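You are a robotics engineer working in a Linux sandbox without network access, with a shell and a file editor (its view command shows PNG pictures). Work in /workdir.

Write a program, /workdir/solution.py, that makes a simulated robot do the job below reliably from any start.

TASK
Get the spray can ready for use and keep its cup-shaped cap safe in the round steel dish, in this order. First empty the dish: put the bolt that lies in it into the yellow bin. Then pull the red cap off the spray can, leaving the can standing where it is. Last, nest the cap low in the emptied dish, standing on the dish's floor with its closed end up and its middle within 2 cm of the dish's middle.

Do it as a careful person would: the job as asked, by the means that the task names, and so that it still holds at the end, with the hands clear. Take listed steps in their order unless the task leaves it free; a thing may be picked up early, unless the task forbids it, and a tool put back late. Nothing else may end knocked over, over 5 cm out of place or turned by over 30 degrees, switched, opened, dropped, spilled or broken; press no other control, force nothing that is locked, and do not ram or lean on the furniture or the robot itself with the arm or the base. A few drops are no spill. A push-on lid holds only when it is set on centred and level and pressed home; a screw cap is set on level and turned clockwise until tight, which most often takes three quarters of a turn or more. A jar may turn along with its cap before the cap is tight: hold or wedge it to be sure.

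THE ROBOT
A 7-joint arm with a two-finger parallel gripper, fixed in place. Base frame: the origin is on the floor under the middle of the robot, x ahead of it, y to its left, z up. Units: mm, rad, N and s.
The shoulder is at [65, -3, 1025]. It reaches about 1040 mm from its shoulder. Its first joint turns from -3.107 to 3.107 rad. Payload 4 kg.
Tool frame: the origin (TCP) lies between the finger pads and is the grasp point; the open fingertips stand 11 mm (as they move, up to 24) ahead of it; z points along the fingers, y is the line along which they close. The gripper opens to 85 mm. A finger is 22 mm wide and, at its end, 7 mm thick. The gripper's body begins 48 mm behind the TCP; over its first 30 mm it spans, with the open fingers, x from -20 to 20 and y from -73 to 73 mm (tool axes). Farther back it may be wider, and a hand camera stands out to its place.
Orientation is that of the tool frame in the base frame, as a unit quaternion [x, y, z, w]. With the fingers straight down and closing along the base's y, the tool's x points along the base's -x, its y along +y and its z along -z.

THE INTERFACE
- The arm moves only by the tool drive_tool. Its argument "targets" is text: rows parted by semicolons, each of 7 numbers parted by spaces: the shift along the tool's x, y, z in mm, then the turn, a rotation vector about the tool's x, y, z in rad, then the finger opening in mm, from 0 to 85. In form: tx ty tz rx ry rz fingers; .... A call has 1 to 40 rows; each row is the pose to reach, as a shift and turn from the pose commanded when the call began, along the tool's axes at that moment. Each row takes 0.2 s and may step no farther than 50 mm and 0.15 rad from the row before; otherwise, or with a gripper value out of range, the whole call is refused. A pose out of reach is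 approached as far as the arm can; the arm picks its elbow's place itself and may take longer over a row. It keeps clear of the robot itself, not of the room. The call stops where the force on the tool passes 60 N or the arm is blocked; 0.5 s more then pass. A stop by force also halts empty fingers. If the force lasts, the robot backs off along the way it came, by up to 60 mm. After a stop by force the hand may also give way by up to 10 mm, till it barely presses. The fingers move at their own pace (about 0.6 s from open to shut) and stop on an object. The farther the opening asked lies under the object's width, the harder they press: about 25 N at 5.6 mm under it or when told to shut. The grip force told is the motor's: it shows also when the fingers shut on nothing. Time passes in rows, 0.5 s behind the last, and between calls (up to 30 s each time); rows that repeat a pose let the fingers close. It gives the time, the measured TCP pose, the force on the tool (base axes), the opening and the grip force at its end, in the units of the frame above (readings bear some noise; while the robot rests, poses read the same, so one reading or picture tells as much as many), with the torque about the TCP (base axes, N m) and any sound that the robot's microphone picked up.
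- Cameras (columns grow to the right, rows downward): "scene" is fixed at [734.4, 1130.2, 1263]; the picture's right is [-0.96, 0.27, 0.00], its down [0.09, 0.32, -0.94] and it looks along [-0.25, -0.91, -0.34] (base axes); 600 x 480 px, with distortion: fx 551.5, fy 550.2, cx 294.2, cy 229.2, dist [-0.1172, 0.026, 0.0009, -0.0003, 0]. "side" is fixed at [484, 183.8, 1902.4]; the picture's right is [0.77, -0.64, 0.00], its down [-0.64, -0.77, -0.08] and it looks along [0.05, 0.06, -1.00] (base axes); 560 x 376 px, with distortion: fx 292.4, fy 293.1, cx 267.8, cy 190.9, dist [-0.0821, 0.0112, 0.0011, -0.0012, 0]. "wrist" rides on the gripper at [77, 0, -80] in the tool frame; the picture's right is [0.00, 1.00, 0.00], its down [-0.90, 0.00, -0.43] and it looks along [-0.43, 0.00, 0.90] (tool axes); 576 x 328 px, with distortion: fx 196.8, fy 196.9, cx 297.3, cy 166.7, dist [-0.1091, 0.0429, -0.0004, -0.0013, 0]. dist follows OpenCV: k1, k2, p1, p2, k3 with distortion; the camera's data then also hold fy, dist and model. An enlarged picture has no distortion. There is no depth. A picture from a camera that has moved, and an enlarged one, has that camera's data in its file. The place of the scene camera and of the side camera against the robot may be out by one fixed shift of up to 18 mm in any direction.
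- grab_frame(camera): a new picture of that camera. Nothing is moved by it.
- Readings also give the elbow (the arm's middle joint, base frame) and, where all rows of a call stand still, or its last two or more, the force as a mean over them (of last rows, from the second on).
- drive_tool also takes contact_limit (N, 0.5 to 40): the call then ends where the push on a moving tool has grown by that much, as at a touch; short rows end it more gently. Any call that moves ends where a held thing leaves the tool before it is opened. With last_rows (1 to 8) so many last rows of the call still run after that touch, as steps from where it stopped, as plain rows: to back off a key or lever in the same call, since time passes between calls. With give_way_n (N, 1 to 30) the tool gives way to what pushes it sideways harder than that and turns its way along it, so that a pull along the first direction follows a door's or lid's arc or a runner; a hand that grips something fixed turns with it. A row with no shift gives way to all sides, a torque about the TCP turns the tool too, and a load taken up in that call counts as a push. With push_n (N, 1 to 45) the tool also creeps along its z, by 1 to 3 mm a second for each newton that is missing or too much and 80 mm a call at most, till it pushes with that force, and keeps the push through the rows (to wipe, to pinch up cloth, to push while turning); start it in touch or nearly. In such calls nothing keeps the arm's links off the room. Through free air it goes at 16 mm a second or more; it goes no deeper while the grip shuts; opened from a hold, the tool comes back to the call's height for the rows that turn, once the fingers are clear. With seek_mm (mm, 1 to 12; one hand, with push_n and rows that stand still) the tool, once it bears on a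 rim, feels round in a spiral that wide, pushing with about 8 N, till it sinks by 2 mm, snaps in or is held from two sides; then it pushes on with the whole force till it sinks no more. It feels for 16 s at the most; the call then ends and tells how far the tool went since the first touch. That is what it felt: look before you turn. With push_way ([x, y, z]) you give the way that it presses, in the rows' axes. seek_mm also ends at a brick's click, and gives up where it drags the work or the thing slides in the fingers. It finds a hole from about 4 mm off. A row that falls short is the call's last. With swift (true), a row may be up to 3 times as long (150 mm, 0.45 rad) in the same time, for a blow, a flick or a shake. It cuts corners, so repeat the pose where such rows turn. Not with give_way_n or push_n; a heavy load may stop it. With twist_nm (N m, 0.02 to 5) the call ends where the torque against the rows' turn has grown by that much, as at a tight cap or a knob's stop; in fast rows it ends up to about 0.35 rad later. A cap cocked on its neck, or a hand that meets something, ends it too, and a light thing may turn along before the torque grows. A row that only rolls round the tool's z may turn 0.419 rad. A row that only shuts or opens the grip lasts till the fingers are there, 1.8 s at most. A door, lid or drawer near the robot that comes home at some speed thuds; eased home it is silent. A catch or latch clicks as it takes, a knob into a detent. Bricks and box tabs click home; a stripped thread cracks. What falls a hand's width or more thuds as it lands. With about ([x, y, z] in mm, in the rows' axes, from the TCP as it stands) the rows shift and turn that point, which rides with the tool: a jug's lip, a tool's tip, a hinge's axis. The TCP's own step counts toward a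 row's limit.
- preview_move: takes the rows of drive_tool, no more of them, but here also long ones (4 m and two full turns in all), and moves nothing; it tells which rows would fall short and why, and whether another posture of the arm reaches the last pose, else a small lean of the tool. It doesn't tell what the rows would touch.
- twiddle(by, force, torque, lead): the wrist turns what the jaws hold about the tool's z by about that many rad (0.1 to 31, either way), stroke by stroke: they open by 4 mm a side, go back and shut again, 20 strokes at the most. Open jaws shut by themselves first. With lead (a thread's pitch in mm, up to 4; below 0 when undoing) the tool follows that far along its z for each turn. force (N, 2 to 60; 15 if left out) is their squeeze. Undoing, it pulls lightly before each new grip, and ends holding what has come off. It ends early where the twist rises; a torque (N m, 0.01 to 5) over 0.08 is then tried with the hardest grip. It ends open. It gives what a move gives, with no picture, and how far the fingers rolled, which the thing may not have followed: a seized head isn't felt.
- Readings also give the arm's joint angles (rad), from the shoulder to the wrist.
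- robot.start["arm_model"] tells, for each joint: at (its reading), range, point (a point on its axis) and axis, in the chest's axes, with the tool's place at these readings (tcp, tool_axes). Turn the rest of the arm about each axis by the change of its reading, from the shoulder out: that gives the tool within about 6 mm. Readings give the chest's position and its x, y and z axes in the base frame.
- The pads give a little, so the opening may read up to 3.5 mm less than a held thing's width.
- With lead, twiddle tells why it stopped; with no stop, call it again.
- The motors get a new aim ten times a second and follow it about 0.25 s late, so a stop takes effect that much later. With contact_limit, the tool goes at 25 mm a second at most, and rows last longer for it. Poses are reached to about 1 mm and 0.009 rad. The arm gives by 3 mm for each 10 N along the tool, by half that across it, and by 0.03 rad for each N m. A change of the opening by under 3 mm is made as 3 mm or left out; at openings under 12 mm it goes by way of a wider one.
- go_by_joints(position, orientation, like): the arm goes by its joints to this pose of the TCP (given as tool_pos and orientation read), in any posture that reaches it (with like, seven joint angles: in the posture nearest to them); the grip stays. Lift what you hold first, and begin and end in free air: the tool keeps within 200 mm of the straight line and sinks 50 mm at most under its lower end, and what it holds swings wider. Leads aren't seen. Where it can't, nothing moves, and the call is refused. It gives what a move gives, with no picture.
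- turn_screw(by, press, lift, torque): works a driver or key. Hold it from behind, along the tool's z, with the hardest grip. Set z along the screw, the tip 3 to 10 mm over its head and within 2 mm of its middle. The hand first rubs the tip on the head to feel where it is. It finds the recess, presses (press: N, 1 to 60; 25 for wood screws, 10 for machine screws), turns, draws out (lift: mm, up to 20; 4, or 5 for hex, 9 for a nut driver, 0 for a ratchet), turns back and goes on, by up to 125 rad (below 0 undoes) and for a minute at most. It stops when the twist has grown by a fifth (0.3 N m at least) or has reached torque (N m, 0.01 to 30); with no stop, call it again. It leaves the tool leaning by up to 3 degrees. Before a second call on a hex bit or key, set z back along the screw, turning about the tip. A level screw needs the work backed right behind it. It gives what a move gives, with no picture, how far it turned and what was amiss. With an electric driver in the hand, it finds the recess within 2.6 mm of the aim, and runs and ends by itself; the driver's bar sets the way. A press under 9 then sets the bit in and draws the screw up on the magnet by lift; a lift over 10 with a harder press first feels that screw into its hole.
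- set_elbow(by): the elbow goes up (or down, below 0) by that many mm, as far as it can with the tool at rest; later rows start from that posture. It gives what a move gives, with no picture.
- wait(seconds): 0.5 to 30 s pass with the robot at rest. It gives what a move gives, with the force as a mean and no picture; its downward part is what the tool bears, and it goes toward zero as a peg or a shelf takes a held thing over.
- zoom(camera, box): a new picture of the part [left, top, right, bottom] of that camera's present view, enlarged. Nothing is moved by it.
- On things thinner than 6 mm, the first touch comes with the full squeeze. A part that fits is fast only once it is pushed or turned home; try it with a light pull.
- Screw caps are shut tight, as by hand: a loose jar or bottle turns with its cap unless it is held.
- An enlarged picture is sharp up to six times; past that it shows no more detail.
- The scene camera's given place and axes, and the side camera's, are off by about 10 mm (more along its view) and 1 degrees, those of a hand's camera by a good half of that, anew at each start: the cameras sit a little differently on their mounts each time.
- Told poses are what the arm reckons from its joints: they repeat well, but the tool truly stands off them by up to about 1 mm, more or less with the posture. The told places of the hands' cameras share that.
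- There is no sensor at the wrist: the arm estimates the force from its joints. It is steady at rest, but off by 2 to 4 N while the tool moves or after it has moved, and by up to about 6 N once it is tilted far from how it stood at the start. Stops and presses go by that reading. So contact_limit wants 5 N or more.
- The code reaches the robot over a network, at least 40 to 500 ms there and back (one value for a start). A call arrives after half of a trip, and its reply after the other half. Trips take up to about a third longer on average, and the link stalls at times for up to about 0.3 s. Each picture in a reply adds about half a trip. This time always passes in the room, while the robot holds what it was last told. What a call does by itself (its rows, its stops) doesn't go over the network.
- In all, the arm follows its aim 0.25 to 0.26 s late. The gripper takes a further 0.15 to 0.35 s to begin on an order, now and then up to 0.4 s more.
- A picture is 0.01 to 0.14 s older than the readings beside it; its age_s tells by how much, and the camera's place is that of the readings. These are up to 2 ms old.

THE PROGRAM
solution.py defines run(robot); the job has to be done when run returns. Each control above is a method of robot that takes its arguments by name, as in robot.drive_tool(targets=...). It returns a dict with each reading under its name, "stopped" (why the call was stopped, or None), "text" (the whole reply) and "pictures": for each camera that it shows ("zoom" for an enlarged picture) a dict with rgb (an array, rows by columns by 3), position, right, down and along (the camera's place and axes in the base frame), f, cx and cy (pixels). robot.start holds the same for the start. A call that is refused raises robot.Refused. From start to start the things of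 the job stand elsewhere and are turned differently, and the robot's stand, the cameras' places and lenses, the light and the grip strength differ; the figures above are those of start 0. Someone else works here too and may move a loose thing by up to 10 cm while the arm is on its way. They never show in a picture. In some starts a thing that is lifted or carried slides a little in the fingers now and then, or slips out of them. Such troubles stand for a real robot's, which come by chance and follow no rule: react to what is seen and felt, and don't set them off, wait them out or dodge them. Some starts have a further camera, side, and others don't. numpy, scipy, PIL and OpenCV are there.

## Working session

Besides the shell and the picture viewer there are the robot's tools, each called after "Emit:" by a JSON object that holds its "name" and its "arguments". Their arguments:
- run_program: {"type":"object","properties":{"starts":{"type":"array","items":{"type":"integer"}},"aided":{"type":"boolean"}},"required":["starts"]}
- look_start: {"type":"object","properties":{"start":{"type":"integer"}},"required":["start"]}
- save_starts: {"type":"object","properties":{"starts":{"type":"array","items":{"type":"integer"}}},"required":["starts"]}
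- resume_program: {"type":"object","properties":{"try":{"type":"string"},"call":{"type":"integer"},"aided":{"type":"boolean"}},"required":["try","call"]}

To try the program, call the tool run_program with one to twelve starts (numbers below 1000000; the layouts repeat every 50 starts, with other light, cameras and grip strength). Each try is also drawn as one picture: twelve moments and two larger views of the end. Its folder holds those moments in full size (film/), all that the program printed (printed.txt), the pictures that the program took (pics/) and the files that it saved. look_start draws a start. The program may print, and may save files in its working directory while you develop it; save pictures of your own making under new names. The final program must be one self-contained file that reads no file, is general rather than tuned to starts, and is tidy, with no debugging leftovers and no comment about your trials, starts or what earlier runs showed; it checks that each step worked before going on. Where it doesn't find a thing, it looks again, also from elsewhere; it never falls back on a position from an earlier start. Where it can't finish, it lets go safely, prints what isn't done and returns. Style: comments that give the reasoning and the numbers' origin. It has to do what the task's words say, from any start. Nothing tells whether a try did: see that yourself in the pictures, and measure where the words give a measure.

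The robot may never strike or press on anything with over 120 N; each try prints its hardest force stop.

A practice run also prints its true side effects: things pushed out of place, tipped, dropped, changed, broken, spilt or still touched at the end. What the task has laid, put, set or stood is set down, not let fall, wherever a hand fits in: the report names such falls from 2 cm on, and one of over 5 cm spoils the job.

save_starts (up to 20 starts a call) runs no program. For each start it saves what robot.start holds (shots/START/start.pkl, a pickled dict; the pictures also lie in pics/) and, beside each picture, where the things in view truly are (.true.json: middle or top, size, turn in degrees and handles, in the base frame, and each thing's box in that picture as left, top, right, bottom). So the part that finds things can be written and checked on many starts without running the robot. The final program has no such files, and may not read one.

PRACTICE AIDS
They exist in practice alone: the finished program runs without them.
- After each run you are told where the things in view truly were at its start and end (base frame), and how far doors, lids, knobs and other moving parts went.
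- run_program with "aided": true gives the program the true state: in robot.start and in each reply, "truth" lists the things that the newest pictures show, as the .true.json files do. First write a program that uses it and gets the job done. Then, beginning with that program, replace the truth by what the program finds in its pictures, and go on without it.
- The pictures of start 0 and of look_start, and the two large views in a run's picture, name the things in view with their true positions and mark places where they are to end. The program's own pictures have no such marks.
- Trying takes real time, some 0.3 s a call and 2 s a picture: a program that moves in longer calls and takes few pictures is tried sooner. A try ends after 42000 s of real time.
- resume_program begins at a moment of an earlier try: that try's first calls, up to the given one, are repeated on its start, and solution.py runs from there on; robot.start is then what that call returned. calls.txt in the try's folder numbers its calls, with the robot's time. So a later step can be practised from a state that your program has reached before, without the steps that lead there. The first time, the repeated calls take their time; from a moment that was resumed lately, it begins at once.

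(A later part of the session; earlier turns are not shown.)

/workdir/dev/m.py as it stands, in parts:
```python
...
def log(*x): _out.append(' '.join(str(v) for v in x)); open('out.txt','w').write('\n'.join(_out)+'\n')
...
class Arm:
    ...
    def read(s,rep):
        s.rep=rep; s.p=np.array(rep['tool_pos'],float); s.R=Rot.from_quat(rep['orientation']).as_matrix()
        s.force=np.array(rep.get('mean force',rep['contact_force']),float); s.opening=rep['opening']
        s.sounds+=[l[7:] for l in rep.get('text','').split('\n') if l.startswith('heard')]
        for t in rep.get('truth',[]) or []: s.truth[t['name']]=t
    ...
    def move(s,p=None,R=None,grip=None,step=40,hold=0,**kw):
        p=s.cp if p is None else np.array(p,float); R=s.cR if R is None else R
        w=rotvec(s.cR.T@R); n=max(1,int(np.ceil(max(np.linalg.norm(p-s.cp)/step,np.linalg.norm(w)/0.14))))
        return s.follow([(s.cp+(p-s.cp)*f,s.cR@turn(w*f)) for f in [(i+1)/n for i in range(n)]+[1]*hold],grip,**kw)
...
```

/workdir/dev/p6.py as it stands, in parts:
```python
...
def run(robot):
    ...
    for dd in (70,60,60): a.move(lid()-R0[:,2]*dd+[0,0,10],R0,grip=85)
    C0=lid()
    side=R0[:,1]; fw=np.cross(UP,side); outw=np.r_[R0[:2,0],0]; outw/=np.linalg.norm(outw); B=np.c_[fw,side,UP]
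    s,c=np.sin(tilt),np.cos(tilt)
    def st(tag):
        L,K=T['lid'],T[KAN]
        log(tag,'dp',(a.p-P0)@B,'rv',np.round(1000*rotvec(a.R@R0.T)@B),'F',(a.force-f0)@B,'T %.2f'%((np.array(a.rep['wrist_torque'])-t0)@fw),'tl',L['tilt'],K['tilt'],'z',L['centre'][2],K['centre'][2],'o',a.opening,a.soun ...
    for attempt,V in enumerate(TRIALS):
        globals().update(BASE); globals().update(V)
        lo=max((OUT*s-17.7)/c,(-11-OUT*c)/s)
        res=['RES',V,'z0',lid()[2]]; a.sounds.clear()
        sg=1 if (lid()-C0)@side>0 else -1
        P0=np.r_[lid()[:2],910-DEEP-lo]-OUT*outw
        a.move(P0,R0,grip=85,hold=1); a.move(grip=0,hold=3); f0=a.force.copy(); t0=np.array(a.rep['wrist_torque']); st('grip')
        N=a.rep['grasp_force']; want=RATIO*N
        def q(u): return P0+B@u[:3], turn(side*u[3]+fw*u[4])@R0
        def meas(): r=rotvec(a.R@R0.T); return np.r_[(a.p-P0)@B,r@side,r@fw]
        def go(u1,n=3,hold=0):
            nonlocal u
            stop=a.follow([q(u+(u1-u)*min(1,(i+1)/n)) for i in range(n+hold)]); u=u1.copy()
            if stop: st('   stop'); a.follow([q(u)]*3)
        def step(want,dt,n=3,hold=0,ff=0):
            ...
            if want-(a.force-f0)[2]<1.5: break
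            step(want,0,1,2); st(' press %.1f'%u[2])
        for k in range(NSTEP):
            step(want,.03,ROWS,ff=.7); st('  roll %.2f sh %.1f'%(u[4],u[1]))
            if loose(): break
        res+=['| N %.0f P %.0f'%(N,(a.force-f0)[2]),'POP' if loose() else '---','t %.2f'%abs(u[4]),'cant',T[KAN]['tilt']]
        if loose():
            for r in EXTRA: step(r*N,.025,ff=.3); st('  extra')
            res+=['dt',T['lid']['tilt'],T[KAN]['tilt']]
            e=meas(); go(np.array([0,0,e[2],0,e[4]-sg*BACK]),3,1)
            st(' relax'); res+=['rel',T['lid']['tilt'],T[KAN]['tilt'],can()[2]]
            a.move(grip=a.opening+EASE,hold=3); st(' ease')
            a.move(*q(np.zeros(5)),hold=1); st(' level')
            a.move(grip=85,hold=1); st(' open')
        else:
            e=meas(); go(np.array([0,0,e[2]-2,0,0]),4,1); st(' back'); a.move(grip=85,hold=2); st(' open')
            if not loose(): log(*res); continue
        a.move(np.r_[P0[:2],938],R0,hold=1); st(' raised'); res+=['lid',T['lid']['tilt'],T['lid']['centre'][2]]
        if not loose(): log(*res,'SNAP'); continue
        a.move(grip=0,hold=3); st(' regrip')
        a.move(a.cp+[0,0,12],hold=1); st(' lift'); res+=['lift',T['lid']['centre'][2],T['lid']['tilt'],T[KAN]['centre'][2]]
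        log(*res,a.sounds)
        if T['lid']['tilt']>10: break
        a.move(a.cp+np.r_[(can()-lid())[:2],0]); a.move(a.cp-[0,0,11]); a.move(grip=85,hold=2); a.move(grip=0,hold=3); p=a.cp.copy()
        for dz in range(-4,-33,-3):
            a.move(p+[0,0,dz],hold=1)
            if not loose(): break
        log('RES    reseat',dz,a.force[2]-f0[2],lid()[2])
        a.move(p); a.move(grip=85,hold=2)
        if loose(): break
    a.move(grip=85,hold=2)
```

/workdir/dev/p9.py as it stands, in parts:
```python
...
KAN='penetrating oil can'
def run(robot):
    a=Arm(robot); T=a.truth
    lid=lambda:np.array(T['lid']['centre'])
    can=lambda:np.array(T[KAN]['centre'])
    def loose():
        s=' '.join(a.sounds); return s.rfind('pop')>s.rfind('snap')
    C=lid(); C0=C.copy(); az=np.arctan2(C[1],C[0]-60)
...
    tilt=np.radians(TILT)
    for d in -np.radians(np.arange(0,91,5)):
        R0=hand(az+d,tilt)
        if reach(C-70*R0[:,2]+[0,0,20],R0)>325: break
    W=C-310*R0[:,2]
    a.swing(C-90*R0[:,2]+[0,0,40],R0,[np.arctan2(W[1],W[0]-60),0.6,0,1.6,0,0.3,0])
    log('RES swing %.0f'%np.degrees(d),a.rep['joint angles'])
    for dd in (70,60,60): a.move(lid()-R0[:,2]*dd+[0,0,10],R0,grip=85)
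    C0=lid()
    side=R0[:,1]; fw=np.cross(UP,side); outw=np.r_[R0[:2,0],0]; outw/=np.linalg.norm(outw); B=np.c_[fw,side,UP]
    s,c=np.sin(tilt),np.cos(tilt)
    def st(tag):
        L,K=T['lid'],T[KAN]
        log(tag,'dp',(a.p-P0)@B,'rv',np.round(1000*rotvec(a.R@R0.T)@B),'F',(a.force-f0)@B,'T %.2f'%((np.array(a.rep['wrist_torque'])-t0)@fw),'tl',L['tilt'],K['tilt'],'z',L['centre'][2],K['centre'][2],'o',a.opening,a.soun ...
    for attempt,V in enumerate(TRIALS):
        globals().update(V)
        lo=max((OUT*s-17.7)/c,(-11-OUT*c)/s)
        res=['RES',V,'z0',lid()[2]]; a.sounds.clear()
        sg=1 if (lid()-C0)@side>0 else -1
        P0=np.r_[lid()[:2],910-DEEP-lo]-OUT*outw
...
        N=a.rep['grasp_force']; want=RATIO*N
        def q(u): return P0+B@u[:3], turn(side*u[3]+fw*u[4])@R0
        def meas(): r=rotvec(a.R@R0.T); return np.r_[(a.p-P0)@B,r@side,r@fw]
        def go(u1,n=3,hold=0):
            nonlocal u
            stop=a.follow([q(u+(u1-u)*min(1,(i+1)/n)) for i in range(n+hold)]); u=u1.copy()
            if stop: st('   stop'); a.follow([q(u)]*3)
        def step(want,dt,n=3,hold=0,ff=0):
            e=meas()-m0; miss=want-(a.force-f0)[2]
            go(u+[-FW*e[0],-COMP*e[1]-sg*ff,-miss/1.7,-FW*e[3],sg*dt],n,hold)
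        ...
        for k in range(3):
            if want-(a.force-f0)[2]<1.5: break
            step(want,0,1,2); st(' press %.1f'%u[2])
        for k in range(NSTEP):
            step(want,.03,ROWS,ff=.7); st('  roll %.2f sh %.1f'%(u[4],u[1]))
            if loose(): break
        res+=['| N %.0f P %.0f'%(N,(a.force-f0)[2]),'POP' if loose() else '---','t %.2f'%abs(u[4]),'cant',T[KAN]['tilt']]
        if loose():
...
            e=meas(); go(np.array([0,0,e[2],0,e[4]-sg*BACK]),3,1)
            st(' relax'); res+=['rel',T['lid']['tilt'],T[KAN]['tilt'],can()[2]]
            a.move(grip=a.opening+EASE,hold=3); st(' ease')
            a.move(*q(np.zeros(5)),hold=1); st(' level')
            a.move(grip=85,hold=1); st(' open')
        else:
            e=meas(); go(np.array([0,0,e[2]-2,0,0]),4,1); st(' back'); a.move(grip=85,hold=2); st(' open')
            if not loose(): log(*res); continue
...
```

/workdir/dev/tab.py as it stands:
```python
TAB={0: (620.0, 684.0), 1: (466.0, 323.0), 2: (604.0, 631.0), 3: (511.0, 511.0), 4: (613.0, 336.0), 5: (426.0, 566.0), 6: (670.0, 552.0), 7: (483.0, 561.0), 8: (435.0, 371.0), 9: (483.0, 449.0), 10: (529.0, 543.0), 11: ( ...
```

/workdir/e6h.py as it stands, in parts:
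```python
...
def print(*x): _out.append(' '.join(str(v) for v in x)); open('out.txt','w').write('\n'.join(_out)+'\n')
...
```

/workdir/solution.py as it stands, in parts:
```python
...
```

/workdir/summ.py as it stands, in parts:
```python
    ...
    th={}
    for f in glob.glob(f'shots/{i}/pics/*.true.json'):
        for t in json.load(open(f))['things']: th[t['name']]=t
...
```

```bash
cd /workdir && python - <<'EOF'
import json,glob
tab={}
for i in range(40):
    for f in glob.glob(f'shots/{i}/pics/*.true.json'):
        for t in json.load(open(f))['things']:
            if t['name']=='lid': tab[i]=tuple(t['centre'][:2])
open('dev/tab.py','w').write('TAB=%r\n'%tab)
print({i:(round(((v[0]-60)**2+v[1]**2)**.5)) for i,v in tab.items()})
s=open('dev/p6.py').read()
s=s.replace("    tilt=np.radians(TILT)\n","    me=min(TAB,key=lambda i:np.linalg.norm(C[:2]-TAB[i])); globals().update(BASE); globals().update(VAR.get(me,{})); log('RES',VAR.get(me))\n    tilt=np.radians(TILT)\n")
s=s.replace("globals().update(BASE); globals().update(V)","globals().update(V)")
s=s.replace("a.move(grip=0,hold=3); f0=","a.move(grip=62,hold=4); f0=")
s=s.replace("for r in EXTRA: step(r*N,.025,ff=.3); st('  extra')","for r in EXTRA: step(r*N,.025,ff=.3); st('  extra'); res+=['%d/%d/%.1f'%(T['lid']['tilt'],T[KAN]['tilt'],meas()[2])]")
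s=s.replace("            res+=['dt',T['lid']['tilt'],T[KAN]['tilt']]\n","")
s=s.replace("        if T['lid']['tilt']>10: break\n","        break\n")
open('dev/p9.py','w').write(open('dev/tab.py').read()+s)
EOF
./mk p9.py "BASE=dict(TILT=45,OUT=7,DEEP=8,RATIO=.45,FW=.6,COMP=.7,NSTEP=6,ROWS=3,EXTRA=(.45,)*5,BACK=0.0,EASE=5);TRIALS=[{}]
VAR={3:dict(TILT=35,OUT=5,DEEP=7),5:dict(TILT=35,OUT=5,DEEP=7,EXTRA=(.55,)*5),7:dict(TILT=30,OUT=3,DEEP=6),10:dict(TILT=40,OUT=4,DEEP=5),13:dict(),12:dict(EXTRA=(.65,)*5),9:dict(DEEP=4),6:dict(DEEP=4,EXTRA=(.65,)*5)}"
```

```text
{0: 884, 1: 519, 2: 833, 3: 682, 4: 647, 5: 674, 6: 823, 7: 703, 8: 528, 9: 617, 10: 718, 11: 640, 12: 651, 13: 776, 14: 521, 15: 763, 16: 782, 17: 616, 18: 822, 19: 739, 20: 722, 21: 666, 22: 691, 23: 614, 24: 671, 25: 667, 26: 783, 27: 776, 28: 655, 29: 775, 30: 610, 31: 727, 32: 743, 33: 654, 34: 685, 35: 546, 36: 776, 37: 820, 38: 683, 39: 713}
```

Emit:
{"name": "run_program", "arguments": {"starts": [3,5,7,10,13,12,9,6], "aided": true}}

```text
start 3: the program ran to its end; ended at 37 s after 25 calls; force stops 0; side effects: none; picture: runs/035_start3/film.png
truly, at the start (base frame, mm): bolt middle [535.0, 150.0, 803.0], turned -90.0 degrees; parts bin middle [500.0, -91.0, 842.0], turned 98.0 degrees; penetrating oil can middle [511.0, 511.0, 861.0], turned 131.0 degrees; lid middle [511.0, 511.0, 933.0], turned 131.0 degrees; parts dish top [535.0, 150.0, 794.0], turned -90.0 degrees; steel parts dish middle [535.0, 150.0, 801.0], turned -90.0 degrees
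truly, at the end (base frame, mm): bolt middle [535.0, 150.0, 803.0], turned -90.0 degrees; parts bin middle [500.0, -91.0, 842.0], turned 98.0 degrees; penetrating oil can middle [515.0, 508.0, 861.0], turned 132.0 degrees; lid middle [499.0, 493.0, 932.0], turned 142.0 degrees; parts dish top [535.0, 150.0, 794.0], turned -90.0 degrees; steel parts dish middle [535.0, 150.0, 801.0], turned -90.0 degrees; nipple tray middle [555.0, 870.0, 788.0], turned -90.0 degrees

start 5: the program ran to its end; ended at 45 s after 24 calls; force stops 0; side effects: none; picture: runs/035_start5/film.png
truly, at the start (base frame, mm): bolt middle [485.0, 200.0, 803.0], turned -90.0 degrees; parts bin middle [450.0, -66.0, 842.0], turned -141.0 degrees; penetrating oil can middle [426.0, 566.0, 861.0], turned -36.0 degrees; lid middle [426.0, 566.0, 933.0], turned -36.0 degrees; parts dish top [485.0, 200.0, 794.0], turned -90.0 degrees
truly, at the end (base frame, mm): bolt middle [485.0, 200.0, 803.0], turned -90.0 degrees; parts bin middle [450.0, -66.0, 842.0], turned -141.0 degrees; penetrating oil can middle [430.0, 566.0, 861.0], turned -34.0 degrees; lid middle [430.0, 571.0, 934.0], turned -24.0 degrees; parts dish top [485.0, 200.0, 794.0], turned -90.0 degrees; steel parts dish middle [485.0, 200.0, 801.0], turned -90.0 degrees; nipple tray middle [505.0, 920.0, 788.0], turned -90.0 degrees

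start 7: the program ran to its end; ended at 44 s after 24 calls; force stops 0; side effects: none; picture: runs/035_start7/film.png
truly, at the start (base frame, mm): bolt middle [535.0, 250.0, 803.0], turned -90.0 degrees; parts bin middle [517.0, -150.0, 842.0], turned -121.0 degrees; penetrating oil can middle [483.0, 561.0, 861.0], turned 154.0 degrees; lid middle [483.0, 561.0, 933.0], turned 154.0 degrees; parts dish top [535.0, 250.0, 794.0], turned -90.0 degrees; steel parts dish middle [535.0, 250.0, 801.0], turned -90.0 degrees
truly, at the end (base frame, mm): bolt middle [535.0, 250.0, 803.0], turned -90.0 degrees; parts bin middle [517.0, -150.0, 842.0], turned -121.0 degrees; penetrating oil can middle [486.0, 560.0, 861.0], turned 155.0 degrees; lid middle [486.0, 560.0, 934.0], turned 149.0 degrees; parts dish top [535.0, 250.0, 794.0], turned -90.0 degrees; steel parts dish middle [535.0, 250.0, 801.0], turned -90.0 degrees; nipple tray middle [555.0, 970.0, 788.0], turned -90.0 degrees

start 10: the program ran to its end; ended at 41 s after 25 calls; force stops 0; side effects: none; picture: runs/035_start10/film.png
truly, at the start (base frame, mm): bolt middle [535.0, 200.0, 803.0], turned -90.0 degrees; parts bin middle [522.0, -173.0, 842.0], turned -145.0 degrees; penetrating oil can middle [529.0, 543.0, 861.0], turned -2.0 degrees; lid middle [529.0, 543.0, 933.0], turned -2.0 degrees; parts dish top [535.0, 200.0, 794.0], turned -90.0 degrees; steel parts dish middle [535.0, 200.0, 801.0], turned -90.0 degrees
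truly, at the end (base frame, mm): bolt middle [535.0, 200.0, 803.0], turned -90.0 degrees; parts bin middle [522.0, -173.0, 842.0], turned -145.0 degrees; penetrating oil can middle [529.0, 544.0, 861.0], turned 3.0 degrees; lid middle [529.0, 544.0, 934.0], turned -11.0 degrees; parts dish top [535.0, 200.0, 794.0], turned -90.0 degrees; steel parts dish middle [535.0, 200.0, 801.0], turned -90.0 degrees; nipple tray middle [555.0, 920.0, 788.0], turned -90.0 degrees

start 13: the program ran to its end; ended at 44 s after 25 calls; force stops 0; side effects: none; picture: runs/035_start13/film.png
truly, at the start (base frame, mm): bolt middle [535.0, 200.0, 803.0], turned -90.0 degrees; parts bin middle [557.0, -228.0, 842.0], turned -162.0 degrees; penetrating oil can middle [626.0, 531.0, 861.0], turned -45.0 degrees; lid middle [626.0, 531.0, 933.0], turned -45.0 degrees; parts dish top [535.0, 200.0, 794.0], turned -90.0 degrees
truly, at the end (base frame, mm): bolt middle [535.0, 200.0, 803.0], turned -90.0 degrees; parts bin middle [557.0, -228.0, 842.0], turned -162.0 degrees; penetrating oil can middle [631.0, 526.0, 861.0], turned -45.0 degrees; lid middle [631.0, 525.0, 934.0], turned -43.0 degrees; parts dish top [535.0, 200.0, 794.0], turned -90.0 degrees; steel parts dish middle [535.0, 200.0, 801.0], turned -90.0 degrees; nipple tray middle [555.0, 920.0, 788.0], turned -90.0 degrees; large brown leaf middle [1021.0, 522.0, 782.0], turned -90.0 degrees; printed hang tag middle [987.0, 716.0, 780.0], turned -90.0 degrees; hang tag cord middle [1026.0, 610.0, 782.0]

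start 12: the program ran to its end; ended at 41 s after 25 calls; force stops 0; side effects: none; picture: runs/035_start12/film.png
truly, at the start (base frame, mm): bolt middle [485.0, 200.0, 803.0], turned -90.0 degrees; parts bin middle [478.0, -120.0, 842.0], turned 89.0 degrees; penetrating oil can middle [480.0, 498.0, 861.0], turned -9.0 degrees; lid middle [480.0, 498.0, 933.0], turned -9.0 degrees; parts dish top [485.0, 200.0, 794.0], turned -90.0 degrees; steel parts dish middle [485.0, 200.0, 801.0], turned -90.0 degrees
truly, at the end (base frame, mm): bolt middle [485.0, 200.0, 803.0], turned -90.0 degrees; parts bin middle [478.0, -120.0, 842.0], turned 89.0 degrees; penetrating oil can middle [486.0, 498.0, 861.0], turned 0.0 degrees; lid middle [486.0, 498.0, 934.0], turned -34.0 degrees; parts dish top [485.0, 200.0, 794.0], turned -90.0 degrees; steel parts dish middle [485.0, 200.0, 801.0], turned -90.0 degrees

start 9: the program ran to its end; ended at 46 s after 24 calls; force stops 0; side effects: none; picture: runs/035_start9/film.png
truly, at the start (base frame, mm): bolt middle [535.0, 150.0, 803.0], turned -90.0 degrees; parts bin middle [493.0, -266.0, 842.0], turned -17.0 degrees; penetrating oil can middle [483.0, 449.0, 861.0], turned -56.0 degrees; lid middle [483.0, 449.0, 933.0], turned -56.0 degrees; parts dish top [535.0, 150.0, 794.0], turned -90.0 degrees; steel parts dish middle [535.0, 150.0, 801.0], turned -90.0 degrees
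truly, at the end (base frame, mm): bolt middle [535.0, 150.0, 803.0], turned -90.0 degrees; parts bin middle [493.0, -266.0, 842.0], turned -17.0 degrees; penetrating oil can middle [484.0, 449.0, 861.0], turned -57.0 degrees; lid middle [484.0, 449.0, 934.0], turned -53.0 degrees; parts dish top [535.0, 150.0, 794.0], turned -90.0 degrees; steel parts dish middle [535.0, 150.0, 801.0], turned -90.0 degrees

start 6: the program ran to its end; ended at 41 s after 25 calls; force stops 0; side effects: none; picture: runs/035_start6/film.png
truly, at the start (base frame, mm): bolt middle [585.0, 200.0, 803.0], turned -90.0 degrees; parts bin middle [556.0, -214.0, 842.0], turned -13.0 degrees; penetrating oil can middle [670.0, 552.0, 861.0], turned 108.0 degrees; lid middle [670.0, 552.0, 933.0], turned 108.0 degrees; parts dish top [585.0, 200.0, 794.0], turned -90.0 degrees; steel parts dish middle [585.0, 200.0, 801.0], turned -90.0 degrees
truly, at the end (base frame, mm): bolt middle [585.0, 200.0, 803.0], turned -90.0 degrees; parts bin middle [556.0, -214.0, 842.0], turned -13.0 degrees; penetrating oil can middle [679.0, 551.0, 861.0], turned 122.0 degrees; lid middle [689.0, 561.0, 934.0], turned 110.0 degrees; parts dish top [585.0, 200.0, 794.0], turned -90.0 degrees; steel parts dish middle [585.0, 200.0, 801.0], turned -90.0 degrees; nipple tray middle [605.0, 920.0, 788.0], turned -90.0 degrees; large brown leaf middle [1071.0, 522.0, 782.0], turned -90.0 degrees; printed hang tag middle [1037.0, 716.0, 780.0], turned -90.0 degrees
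```

```bash
cd /workdir; for d in runs/035_*; do echo $d; grep RES $d/out.txt | grep -v swing | cut -c5- ; done
```

```text
runs/035_start10
{'TILT': 40, 'OUT': 4, 'DEEP': 5}
{} z0 933.0 | N 17 P 7 POP t 0.06 cant 0 3/0/-0.3 4/0/-0.4 6/0/-0.3 9/1/-0.9 10/0/-1.9 rel 10 0 861.0 lid 4 934.0 lift 947.0 0 861.0 ['pop']
runs/035_start12
{'EXTRA': (0.65, 0.65, 0.65, 0.65, 0.65)}
{} z0 933.0 | N 19 P 5 POP t 0.09 cant 1 1/0/-3.8 1/0/-4.6 1/0/-5.4 2/0/-4.7 1/1/-6.4 rel 1 1 861.0 lid 0 934.0 lift 946.0 2 861.0 ['pop']
runs/035_start13
{}
{} z0 933.0 | N 18 P 8 POP t 0.09 cant 0 1/0/-2.5 2/1/-3.0 2/1/-2.9 3/1/-3.3 7/3/-2.7 rel 7 3 862.0 lid 4 934.0 lift 946.0 2 861.0 ['pop']
runs/035_start3
{'TILT': 35, 'OUT': 5, 'DEEP': 7}
{} z0 933.0 | N 21 P 10 POP t 0.09 cant 0 3/0/-1.0 4/0/-0.7 5/0/-1.2 6/1/-1.1 7/1/-1.6 rel 6 1 861.0 lid 4 934.0 lift 947.0 0 861.0 ['pop']
runs/035_start5
{'TILT': 35, 'OUT': 5, 'DEEP': 7, 'EXTRA': (0.55, 0.55, 0.55, 0.55, 0.55)}
{} z0 933.0 | N 20 P 9 POP t 0.06 cant 0 1/0/-1.0 2/0/-1.0 4/0/-0.0 5/0/0.7 6/0/0.5 rel 6 0 861.0 lid 4 934.0 lift 948.0 2 861.0 ['pop']
runs/035_start6
{'DEEP': 4, 'EXTRA': (0.65, 0.65, 0.65, 0.65, 0.65)}
{} z0 933.0 | N 15 P 5 POP t 0.06 cant 0 2/0/-1.8 3/0/-1.5 4/0/-1.4 1/2/-6.3 3/3/-6.0 rel 3 3 862.0 lid 0 934.0 lift 946.0 2 861.0 ['pop']
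runs/035_start7
{'TILT': 30, 'OUT': 3, 'DEEP': 6}
{} z0 933.0 | N 18 P 7 POP t 0.06 cant 0 2/0/-0.7 3/0/0.1 4/0/0.6 5/0/0.9 7/0/0.6 rel 6 0 861.0 lid 6 934.0 lift 947.0 6 861.0 ['pop']
runs/035_start9
{'DEEP': 4}
{} z0 933.0 | N 17 P 6 POP t 0.09 cant 0 3/1/-2.2 4/0/-2.7 4/0/-2.3 6/0/-2.5 7/0/-3.6 rel 7 0 861.0 lid 5 934.0 lift 949.0 3 861.0 ['pop']
```

```bash
cd /workdir && ls && cat mk && cat dev/m.py && cat dev/p9.py
```

```text
dev
e1.py
e2.py
e3.py
e4.py
e5.py
e6.py
e6h.py
e7.py
e7h.py
lib0.py
mk
mont.py
pics
runs
shots
solution.py
start0
summ.py
v
#!/bin/bash
(cat dev/m.py; echo "$2"; cat dev/$1) > solution.py
import numpy as np, cv2, pickle, builtins
from scipy.spatial.transform import Rotation as Rot
np.set_printoptions(precision=1,suppress=True,linewidth=200)
_out=[]
def log(*x): _out.append(' '.join(str(v) for v in x)); open('out.txt','w').write('\n'.join(_out)+'\n')
UP=np.array([0,0,1.]); SH=np.array([60,0,1025.])
def hand(az,tilt=0.0):
    z=np.array([np.sin(tilt)*np.cos(az),np.sin(tilt)*np.sin(az),-np.cos(tilt)]); x=np.array([np.cos(tilt)*np.cos(az),np.cos(tilt)*np.sin(az),np.sin(tilt)])
    return np.c_[x,np.cross(z,x),z]
def reach(p,R): return np.linalg.norm(np.array(p)-310*R[:,2]-SH)
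def turn(v): return Rot.from_rotvec(v).as_matrix()
def rotvec(R): return Rot.from_matrix(R).as_rotvec()
class Arm:
    def __init__(s,robot):
        s.robot=robot; s.sounds=[]; s.grip=85.; s.truth={}; s.read(robot.start); s.cp,s.cR=s.p,s.R
    def read(s,rep):
        s.rep=rep; s.p=np.array(rep['tool_pos'],float); s.R=Rot.from_quat(rep['orientation']).as_matrix()
        s.force=np.array(rep.get('mean force',rep['contact_force']),float); s.opening=rep['opening']
        s.sounds+=[l[7:] for l in rep.get('text','').split('\n') if l.startswith('heard')]
        for t in rep.get('truth',[]) or []: s.truth[t['name']]=t
    def follow(s,poses,grip=None,**kw):
        if grip is not None: s.grip=float(np.clip(grip,0,85))
        rows=[' '.join('%.4f'%v for v in [*(s.cR.T@(p-s.cp)),*rotvec(s.cR.T@R),s.grip]) for p,R in poses]
        s.read(s.robot.drive_tool(targets=';'.join(rows),**kw))
        s.cp,s.cR=(s.p,s.R) if s.rep['stopped'] else poses[-1]
        return s.rep['stopped']
    def move(s,p=None,R=None,grip=None,step=40,hold=0,**kw):
        p=s.cp if p is None else np.array(p,float); R=s.cR if R is None else R
        w=rotvec(s.cR.T@R); n=max(1,int(np.ceil(max(np.linalg.norm(p-s.cp)/step,np.linalg.norm(w)/0.14))))
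        return s.follow([(s.cp+(p-s.cp)*f,s.cR@turn(w*f)) for f in [(i+1)/n for i in range(n)]+[1]*hold],grip,**kw)
    def swing(s,p,R,like):
        s.read(s.robot.go_by_joints(position=[float(x) for x in p],orientation=[float(x) for x in Rot.from_matrix(R).as_quat()],like=like)); s.cp,s.cR=np.array(p,float),R
TAB={0: (620.0, 684.0), 1: (466.0, 323.0), 2: (604.0, 631.0), 3: (511.0, 511.0), 4: (613.0, 336.0), 5: (426.0, 566.0), 6: (670.0, 552.0), 7: (483.0, 561.0), 8: (435.0, 371.0), 9: (483.0, 449.0), 10: (529.0, 543.0), 11: (548.0, 414.0), 12: (480.0, 498.0), 13: (626.0, 531.0), 14: (441.0, 355.0), 15: (508.0, 618.0), 16: (575.0, 588.0), 17: (505.0, 426.0), 18: (595.0, 624.0), 19: (482.0, 607.0), 20: (660.0, 401.0), 21: (620.0, 361.0), 22: (610.0, 418.0), 23: (414.0, 502.0), 24: (619.0, 371.0), 25: (520.0, 483.0), 26: (579.0, 586.0), 27: (643.0, 512.0), 28: (632.0, 320.0), 29: (636.0, 519.0), 30: (525.0, 395.0), 31: (443.0, 618.0), 32: (659.0, 440.0), 33: (533.0, 452.0), 34: (574.0, 453.0), 35: (443.0, 389.0), 36: (435.0, 679.0), 37: (613.0, 605.0), 38: (563.0, 462.0), 39: (504.0, 558.0)}
KAN='penetrating oil can'
def run(robot):
    a=Arm(robot); T=a.truth
    lid=lambda:np.array(T['lid']['centre'])
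    can=lambda:np.array(T[KAN]['centre'])
    def loose():
        s=' '.join(a.sounds); return s.rfind('pop')>s.rfind('snap')
    C=lid(); C0=C.copy(); az=np.arctan2(C[1],C[0]-60)
    me=min(TAB,key=lambda i:np.linalg.norm(C[:2]-TAB[i])); globals().update(BASE); globals().update(VAR.get(me,{})); log('RES',VAR.get(me))
    tilt=np.radians(TILT)
    for d in -np.radians(np.arange(0,91,5)):
        R0=hand(az+d,tilt)
        if reach(C-70*R0[:,2]+[0,0,20],R0)>325: break
    W=C-310*R0[:,2]
    a.swing(C-90*R0[:,2]+[0,0,40],R0,[np.arctan2(W[1],W[0]-60),0.6,0,1.6,0,0.3,0])
    log('RES swing %.0f'%np.degrees(d),a.rep['joint angles'])
    for dd in (70,60,60): a.move(lid()-R0[:,2]*dd+[0,0,10],R0,grip=85)
    C0=lid()
    side=R0[:,1]; fw=np.cross(UP,side); outw=np.r_[R0[:2,0],0]; outw/=np.linalg.norm(outw); B=np.c_[fw,side,UP]
    s,c=np.sin(tilt),np.cos(tilt)
    def st(tag):
        L,K=T['lid'],T[KAN]
        log(tag,'dp',(a.p-P0)@B,'rv',np.round(1000*rotvec(a.R@R0.T)@B),'F',(a.force-f0)@B,'T %.2f'%((np.array(a.rep['wrist_torque'])-t0)@fw),'tl',L['tilt'],K['tilt'],'z',L['centre'][2],K['centre'][2],'o',a.opening,a.sounds[-1:],'STOP' if a.rep['stopped'] else '')
    for attempt,V in enumerate(TRIALS):
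        globals().update(V)
        lo=max((OUT*s-17.7)/c,(-11-OUT*c)/s)
        res=['RES',V,'z0',lid()[2]]; a.sounds.clear()
        sg=1 if (lid()-C0)@side>0 else -1
        P0=np.r_[lid()[:2],910-DEEP-lo]-OUT*outw
        a.move(P0,R0,grip=85,hold=1); a.move(grip=62,hold=4); f0=a.force.copy(); t0=np.array(a.rep['wrist_torque']); st('grip')
        N=a.rep['grasp_force']; want=RATIO*N
        def q(u): return P0+B@u[:3], turn(side*u[3]+fw*u[4])@R0
        def meas(): r=rotvec(a.R@R0.T); return np.r_[(a.p-P0)@B,r@side,r@fw]
        def go(u1,n=3,hold=0):
            nonlocal u
            stop=a.follow([q(u+(u1-u)*min(1,(i+1)/n)) for i in range(n+hold)]); u=u1.copy()
            if stop: st('   stop'); a.follow([q(u)]*3)
        def step(want,dt,n=3,hold=0,ff=0):
            e=meas()-m0; miss=want-(a.force-f0)[2]
            go(u+[-FW*e[0],-COMP*e[1]-sg*ff,-miss/1.7,-FW*e[3],sg*dt],n,hold)
        u=np.zeros(5); m0=meas()
        for k in range(3):
            if want-(a.force-f0)[2]<1.5: break
            step(want,0,1,2); st(' press %.1f'%u[2])
        for k in range(NSTEP):
            step(want,.03,ROWS,ff=.7); st('  roll %.2f sh %.1f'%(u[4],u[1]))
            if loose(): break
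        res+=['| N %.0f P %.0f'%(N,(a.force-f0)[2]),'POP' if loose() else '---','t %.2f'%abs(u[4]),'cant',T[KAN]['tilt']]
        if loose():
            for r in EXTRA: step(r*N,.025,ff=.3); st('  extra'); res+=['%d/%d/%.1f'%(T['lid']['tilt'],T[KAN]['tilt'],meas()[2])]
            e=meas(); go(np.array([0,0,e[2],0,e[4]-sg*BACK]),3,1)
            st(' relax'); res+=['rel',T['lid']['tilt'],T[KAN]['tilt'],can()[2]]
            a.move(grip=a.opening+EASE,hold=3); st(' ease')
            a.move(*q(np.zeros(5)),hold=1); st(' level')
            a.move(grip=85,hold=1); st(' open')
        else:
            e=meas(); go(np.array([0,0,e[2]-2,0,0]),4,1); st(' back'); a.move(grip=85,hold=2); st(' open')
            if not loose(): log(*res); continue
        a.move(np.r_[P0[:2],938],R0,hold=1); st(' raised'); res+=['lid',T['lid']['tilt'],T['lid']['centre'][2]]
        if not loose(): log(*res,'SNAP'); continue
        a.move(grip=0,hold=3); st(' regrip')
        a.move(a.cp+[0,0,12],hold=1); st(' lift'); res+=['lift',T['lid']['centre'][2],T['lid']['tilt'],T[KAN]['centre'][2]]
        log(*res,a.sounds)
        break
        a.move(a.cp+np.r_[(can()-lid())[:2],0]); a.move(a.cp-[0,0,11]); a.move(grip=85,hold=2); a.move(grip=0,hold=3); p=a.cp.copy()
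        for dz in range(-4,-33,-3):
            a.move(p+[0,0,dz],hold=1)
            if not loose(): break
        log('RES    reseat',dz,a.force[2]-f0[2],lid()[2])
        a.move(p); a.move(grip=85,hold=2)
        if loose(): break
    a.move(grip=85,hold=2)
```

```bash
cd /workdir && ls dev runs shots | head -150 && cat lib0.py | head -150 && cat mont.py
```

```text
dev:
m.py
p1.py
p2.py
p3.py
p4.py
p5.py
p6.py
p7.py
p8.py
p9.py
tab.py

runs:
003_start0
004_start0
005_start0
005_start1
005_start7
006_start0
007_start0
007_start1
007_start2
007_start3
007_start4
007_start5
008_start0
009_start0
010_start0
011_start0
012_start0
013_start0
014_start0
015_start0
016_start0
016_start1
016_start2
016_start3
016_start4
016_start5
017_start0
017_start1
017_start2
017_start3
017_start4
017_start5
018_start0
018_start1
018_start2
018_start4
019_start1
019_start3
019_start4
020_start1
020_start3
020_start4
021_start1
021_start3
021_start4
022_start1
022_start3
022_start4
022_start5
023_start0
023_start1
023_start2
023_start3
023_start4
023_start5
024_start0
024_start1
024_start2
024_start3
024_start4
024_start5
025_start0
025_start1
025_start2
025_start3
025_start4
025_start5
026_start10
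026_start11
026_start12
026_start13
026_start6
026_start7
026_start8
026_start9
027_start10
027_start11
027_start13
027_start14
027_start7
027_start9
028_start0
028_start11
028_start13
028_start14
028_start7
028_start9
029_start13
030_start0
030_start10
030_start13
030_start7
031_start11
032_start0
032_start11
032_start14
032_start9
033_start0
033_start7
033_start9
034_start0
034_start11
034_start7
034_start9
035_start10
035_start12
035_start13
035_start3
035_start5
035_start6
035_start7
035_start9

shots:
0
1
10
11
12
13
14
15
16
17
18
19
2
20
21
22
23
24
25
26
27
28
import numpy as np, cv2, pickle, time
from scipy.spatial.transform import Rotation as Rot
np.set_printoptions(precision=2,suppress=True,linewidth=200)
def down(yaw=0.0,tilt=0.0):
    return Rot.from_euler('z',yaw).as_matrix()@np.diag([-1.,1,-1])@Rot.from_euler('y',tilt).as_matrix()
class Arm:
    def __init__(s,robot):
        s.r=robot; s.take(robot.start); s.grip=85.0; s.cp,s.cR=s.p.copy(),s.R.copy(); s.log=[]; s.truth={}
        s.tr(robot.start)
    def tr(s,rep):
        for t in rep.get('truth',[]) or []: s.truth[t['name']]=t
    def take(s,rep):
        s.rep=rep; s.p=np.array(rep['tool_pos'],float); s.R=Rot.from_quat(rep['orientation']).as_matrix()
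    def show(s,tag):
        r=s.rep
        print(tag,'t',r['time_s'],'p',s.p,'cmd',s.cp,'rerr',Rot.from_matrix(s.cR.T@s.R).as_rotvec()*1000,'F',r['contact_force'],'T',r['wrist_torque'],'o',r['opening'],r['grasp_force'],'j',r['joint angles'],r['stopped'],list(r.get('pictures',{})),r.get('sound'))
    def move(s,p=None,R=None,grip=None,step=40,hold=0,tag='mv',**kw):
        p=s.cp if p is None else np.array(p,float); R=s.cR if R is None else R
        if grip is not None: s.grip=grip
        d=s.cR.T@(p-s.cp); w=Rot.from_matrix(s.cR.T@R).as_rotvec()
        n=max(1,int(np.ceil(max(np.linalg.norm(d)/step,np.linalg.norm(w)/0.14))))
        fr=[(i+1)/n for i in range(n)]+[1]*hold
        rows=';'.join(' '.join('%.4f'%v for v in [*(d*f),*(w*f),s.grip]) for f in fr)
        rep=s.r.drive_tool(targets=rows,**kw); s.take(rep); s.tr(rep)
        if rep['stopped']: s.cp,s.cR=s.p.copy(),s.R.copy()
        else: s.cp,s.cR=p,R
        s.show(tag); return rep
    def pic(s,cam='wrist',box=None,tag=''):
        rep=s.r.grab_frame(camera=cam) if box is None else s.r.zoom(camera=cam,box=[int(b) for b in box])
        s.tr(rep)
        pic=rep['pictures'][cam if box is None else 'zoom']
        s.log.append(dict(tag=tag,pic=pic,p=s.p.copy(),R=s.R.copy(),box=box,cam=cam,truth=dict(s.truth),opening=s.rep['opening']))
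        return pic
    def save(s): pickle.dump(s.log,open('log.pkl','wb'))
def proj(c,P):
    d=np.array(P,float)-c['position']; x,y=d@c['right']/(d@c['along']),d@c['down']/(d@c['along'])
    k=c.get('dist',[0]*5); r2=x*x+y*y; g=1+k[0]*r2+k[1]*r2*r2
    return np.array([c['f']*x*g+c['cx'],c.get('fy',c['f'])*y*g+c['cy']])
def hand(az,tilt=0.0):
    z=np.array([np.sin(tilt)*np.cos(az),np.sin(tilt)*np.sin(az),-np.cos(tilt)]); x=np.array([np.cos(tilt)*np.cos(az),np.cos(tilt)*np.sin(az),np.sin(tilt)])
    return np.c_[x,np.cross(z,x),z]
def gbj(a,p,R,like):
    rep=a.r.go_by_joints(position=[float(x) for x in p],orientation=[float(x) for x in Rot.from_matrix(R).as_quat()],like=like); a.take(rep); a.cp,a.cR=np.array(p,float),R; a.show('gbj')
import sys,cv2,numpy as np
def mont(files,out,cols,scale=1.0,labels=None):
    ims=[cv2.imread(f) if isinstance(f,str) else f for f in files]
    ims=[cv2.resize(i,None,fx=scale,fy=scale,interpolation=cv2.INTER_AREA if scale<1 else cv2.INTER_CUBIC) if scale!=1 else i.copy() for i in ims]
    h=max(i.shape[0] for i in ims);w=max(i.shape[1] for i in ims)
    rows=(len(ims)+cols-1)//cols
    M=np.zeros((rows*h,cols*w,3),np.uint8)
    for k,i in enumerate(ims):
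        if labels: cv2.putText(i,str(labels[k]),(4,16),0,0.5,(0,255,0),1)
        M[k//cols*h:k//cols*h+i.shape[0],k%cols*w:k%cols*w+i.shape[1]]=i
    cv2.imwrite(out,M)
if __name__=='__main__':
    mont(sys.argv[4:],sys.argv[1],int(sys.argv[2]),float(sys.argv[3]),[f.split('/')[-1] for f in sys.argv[4:]])
```

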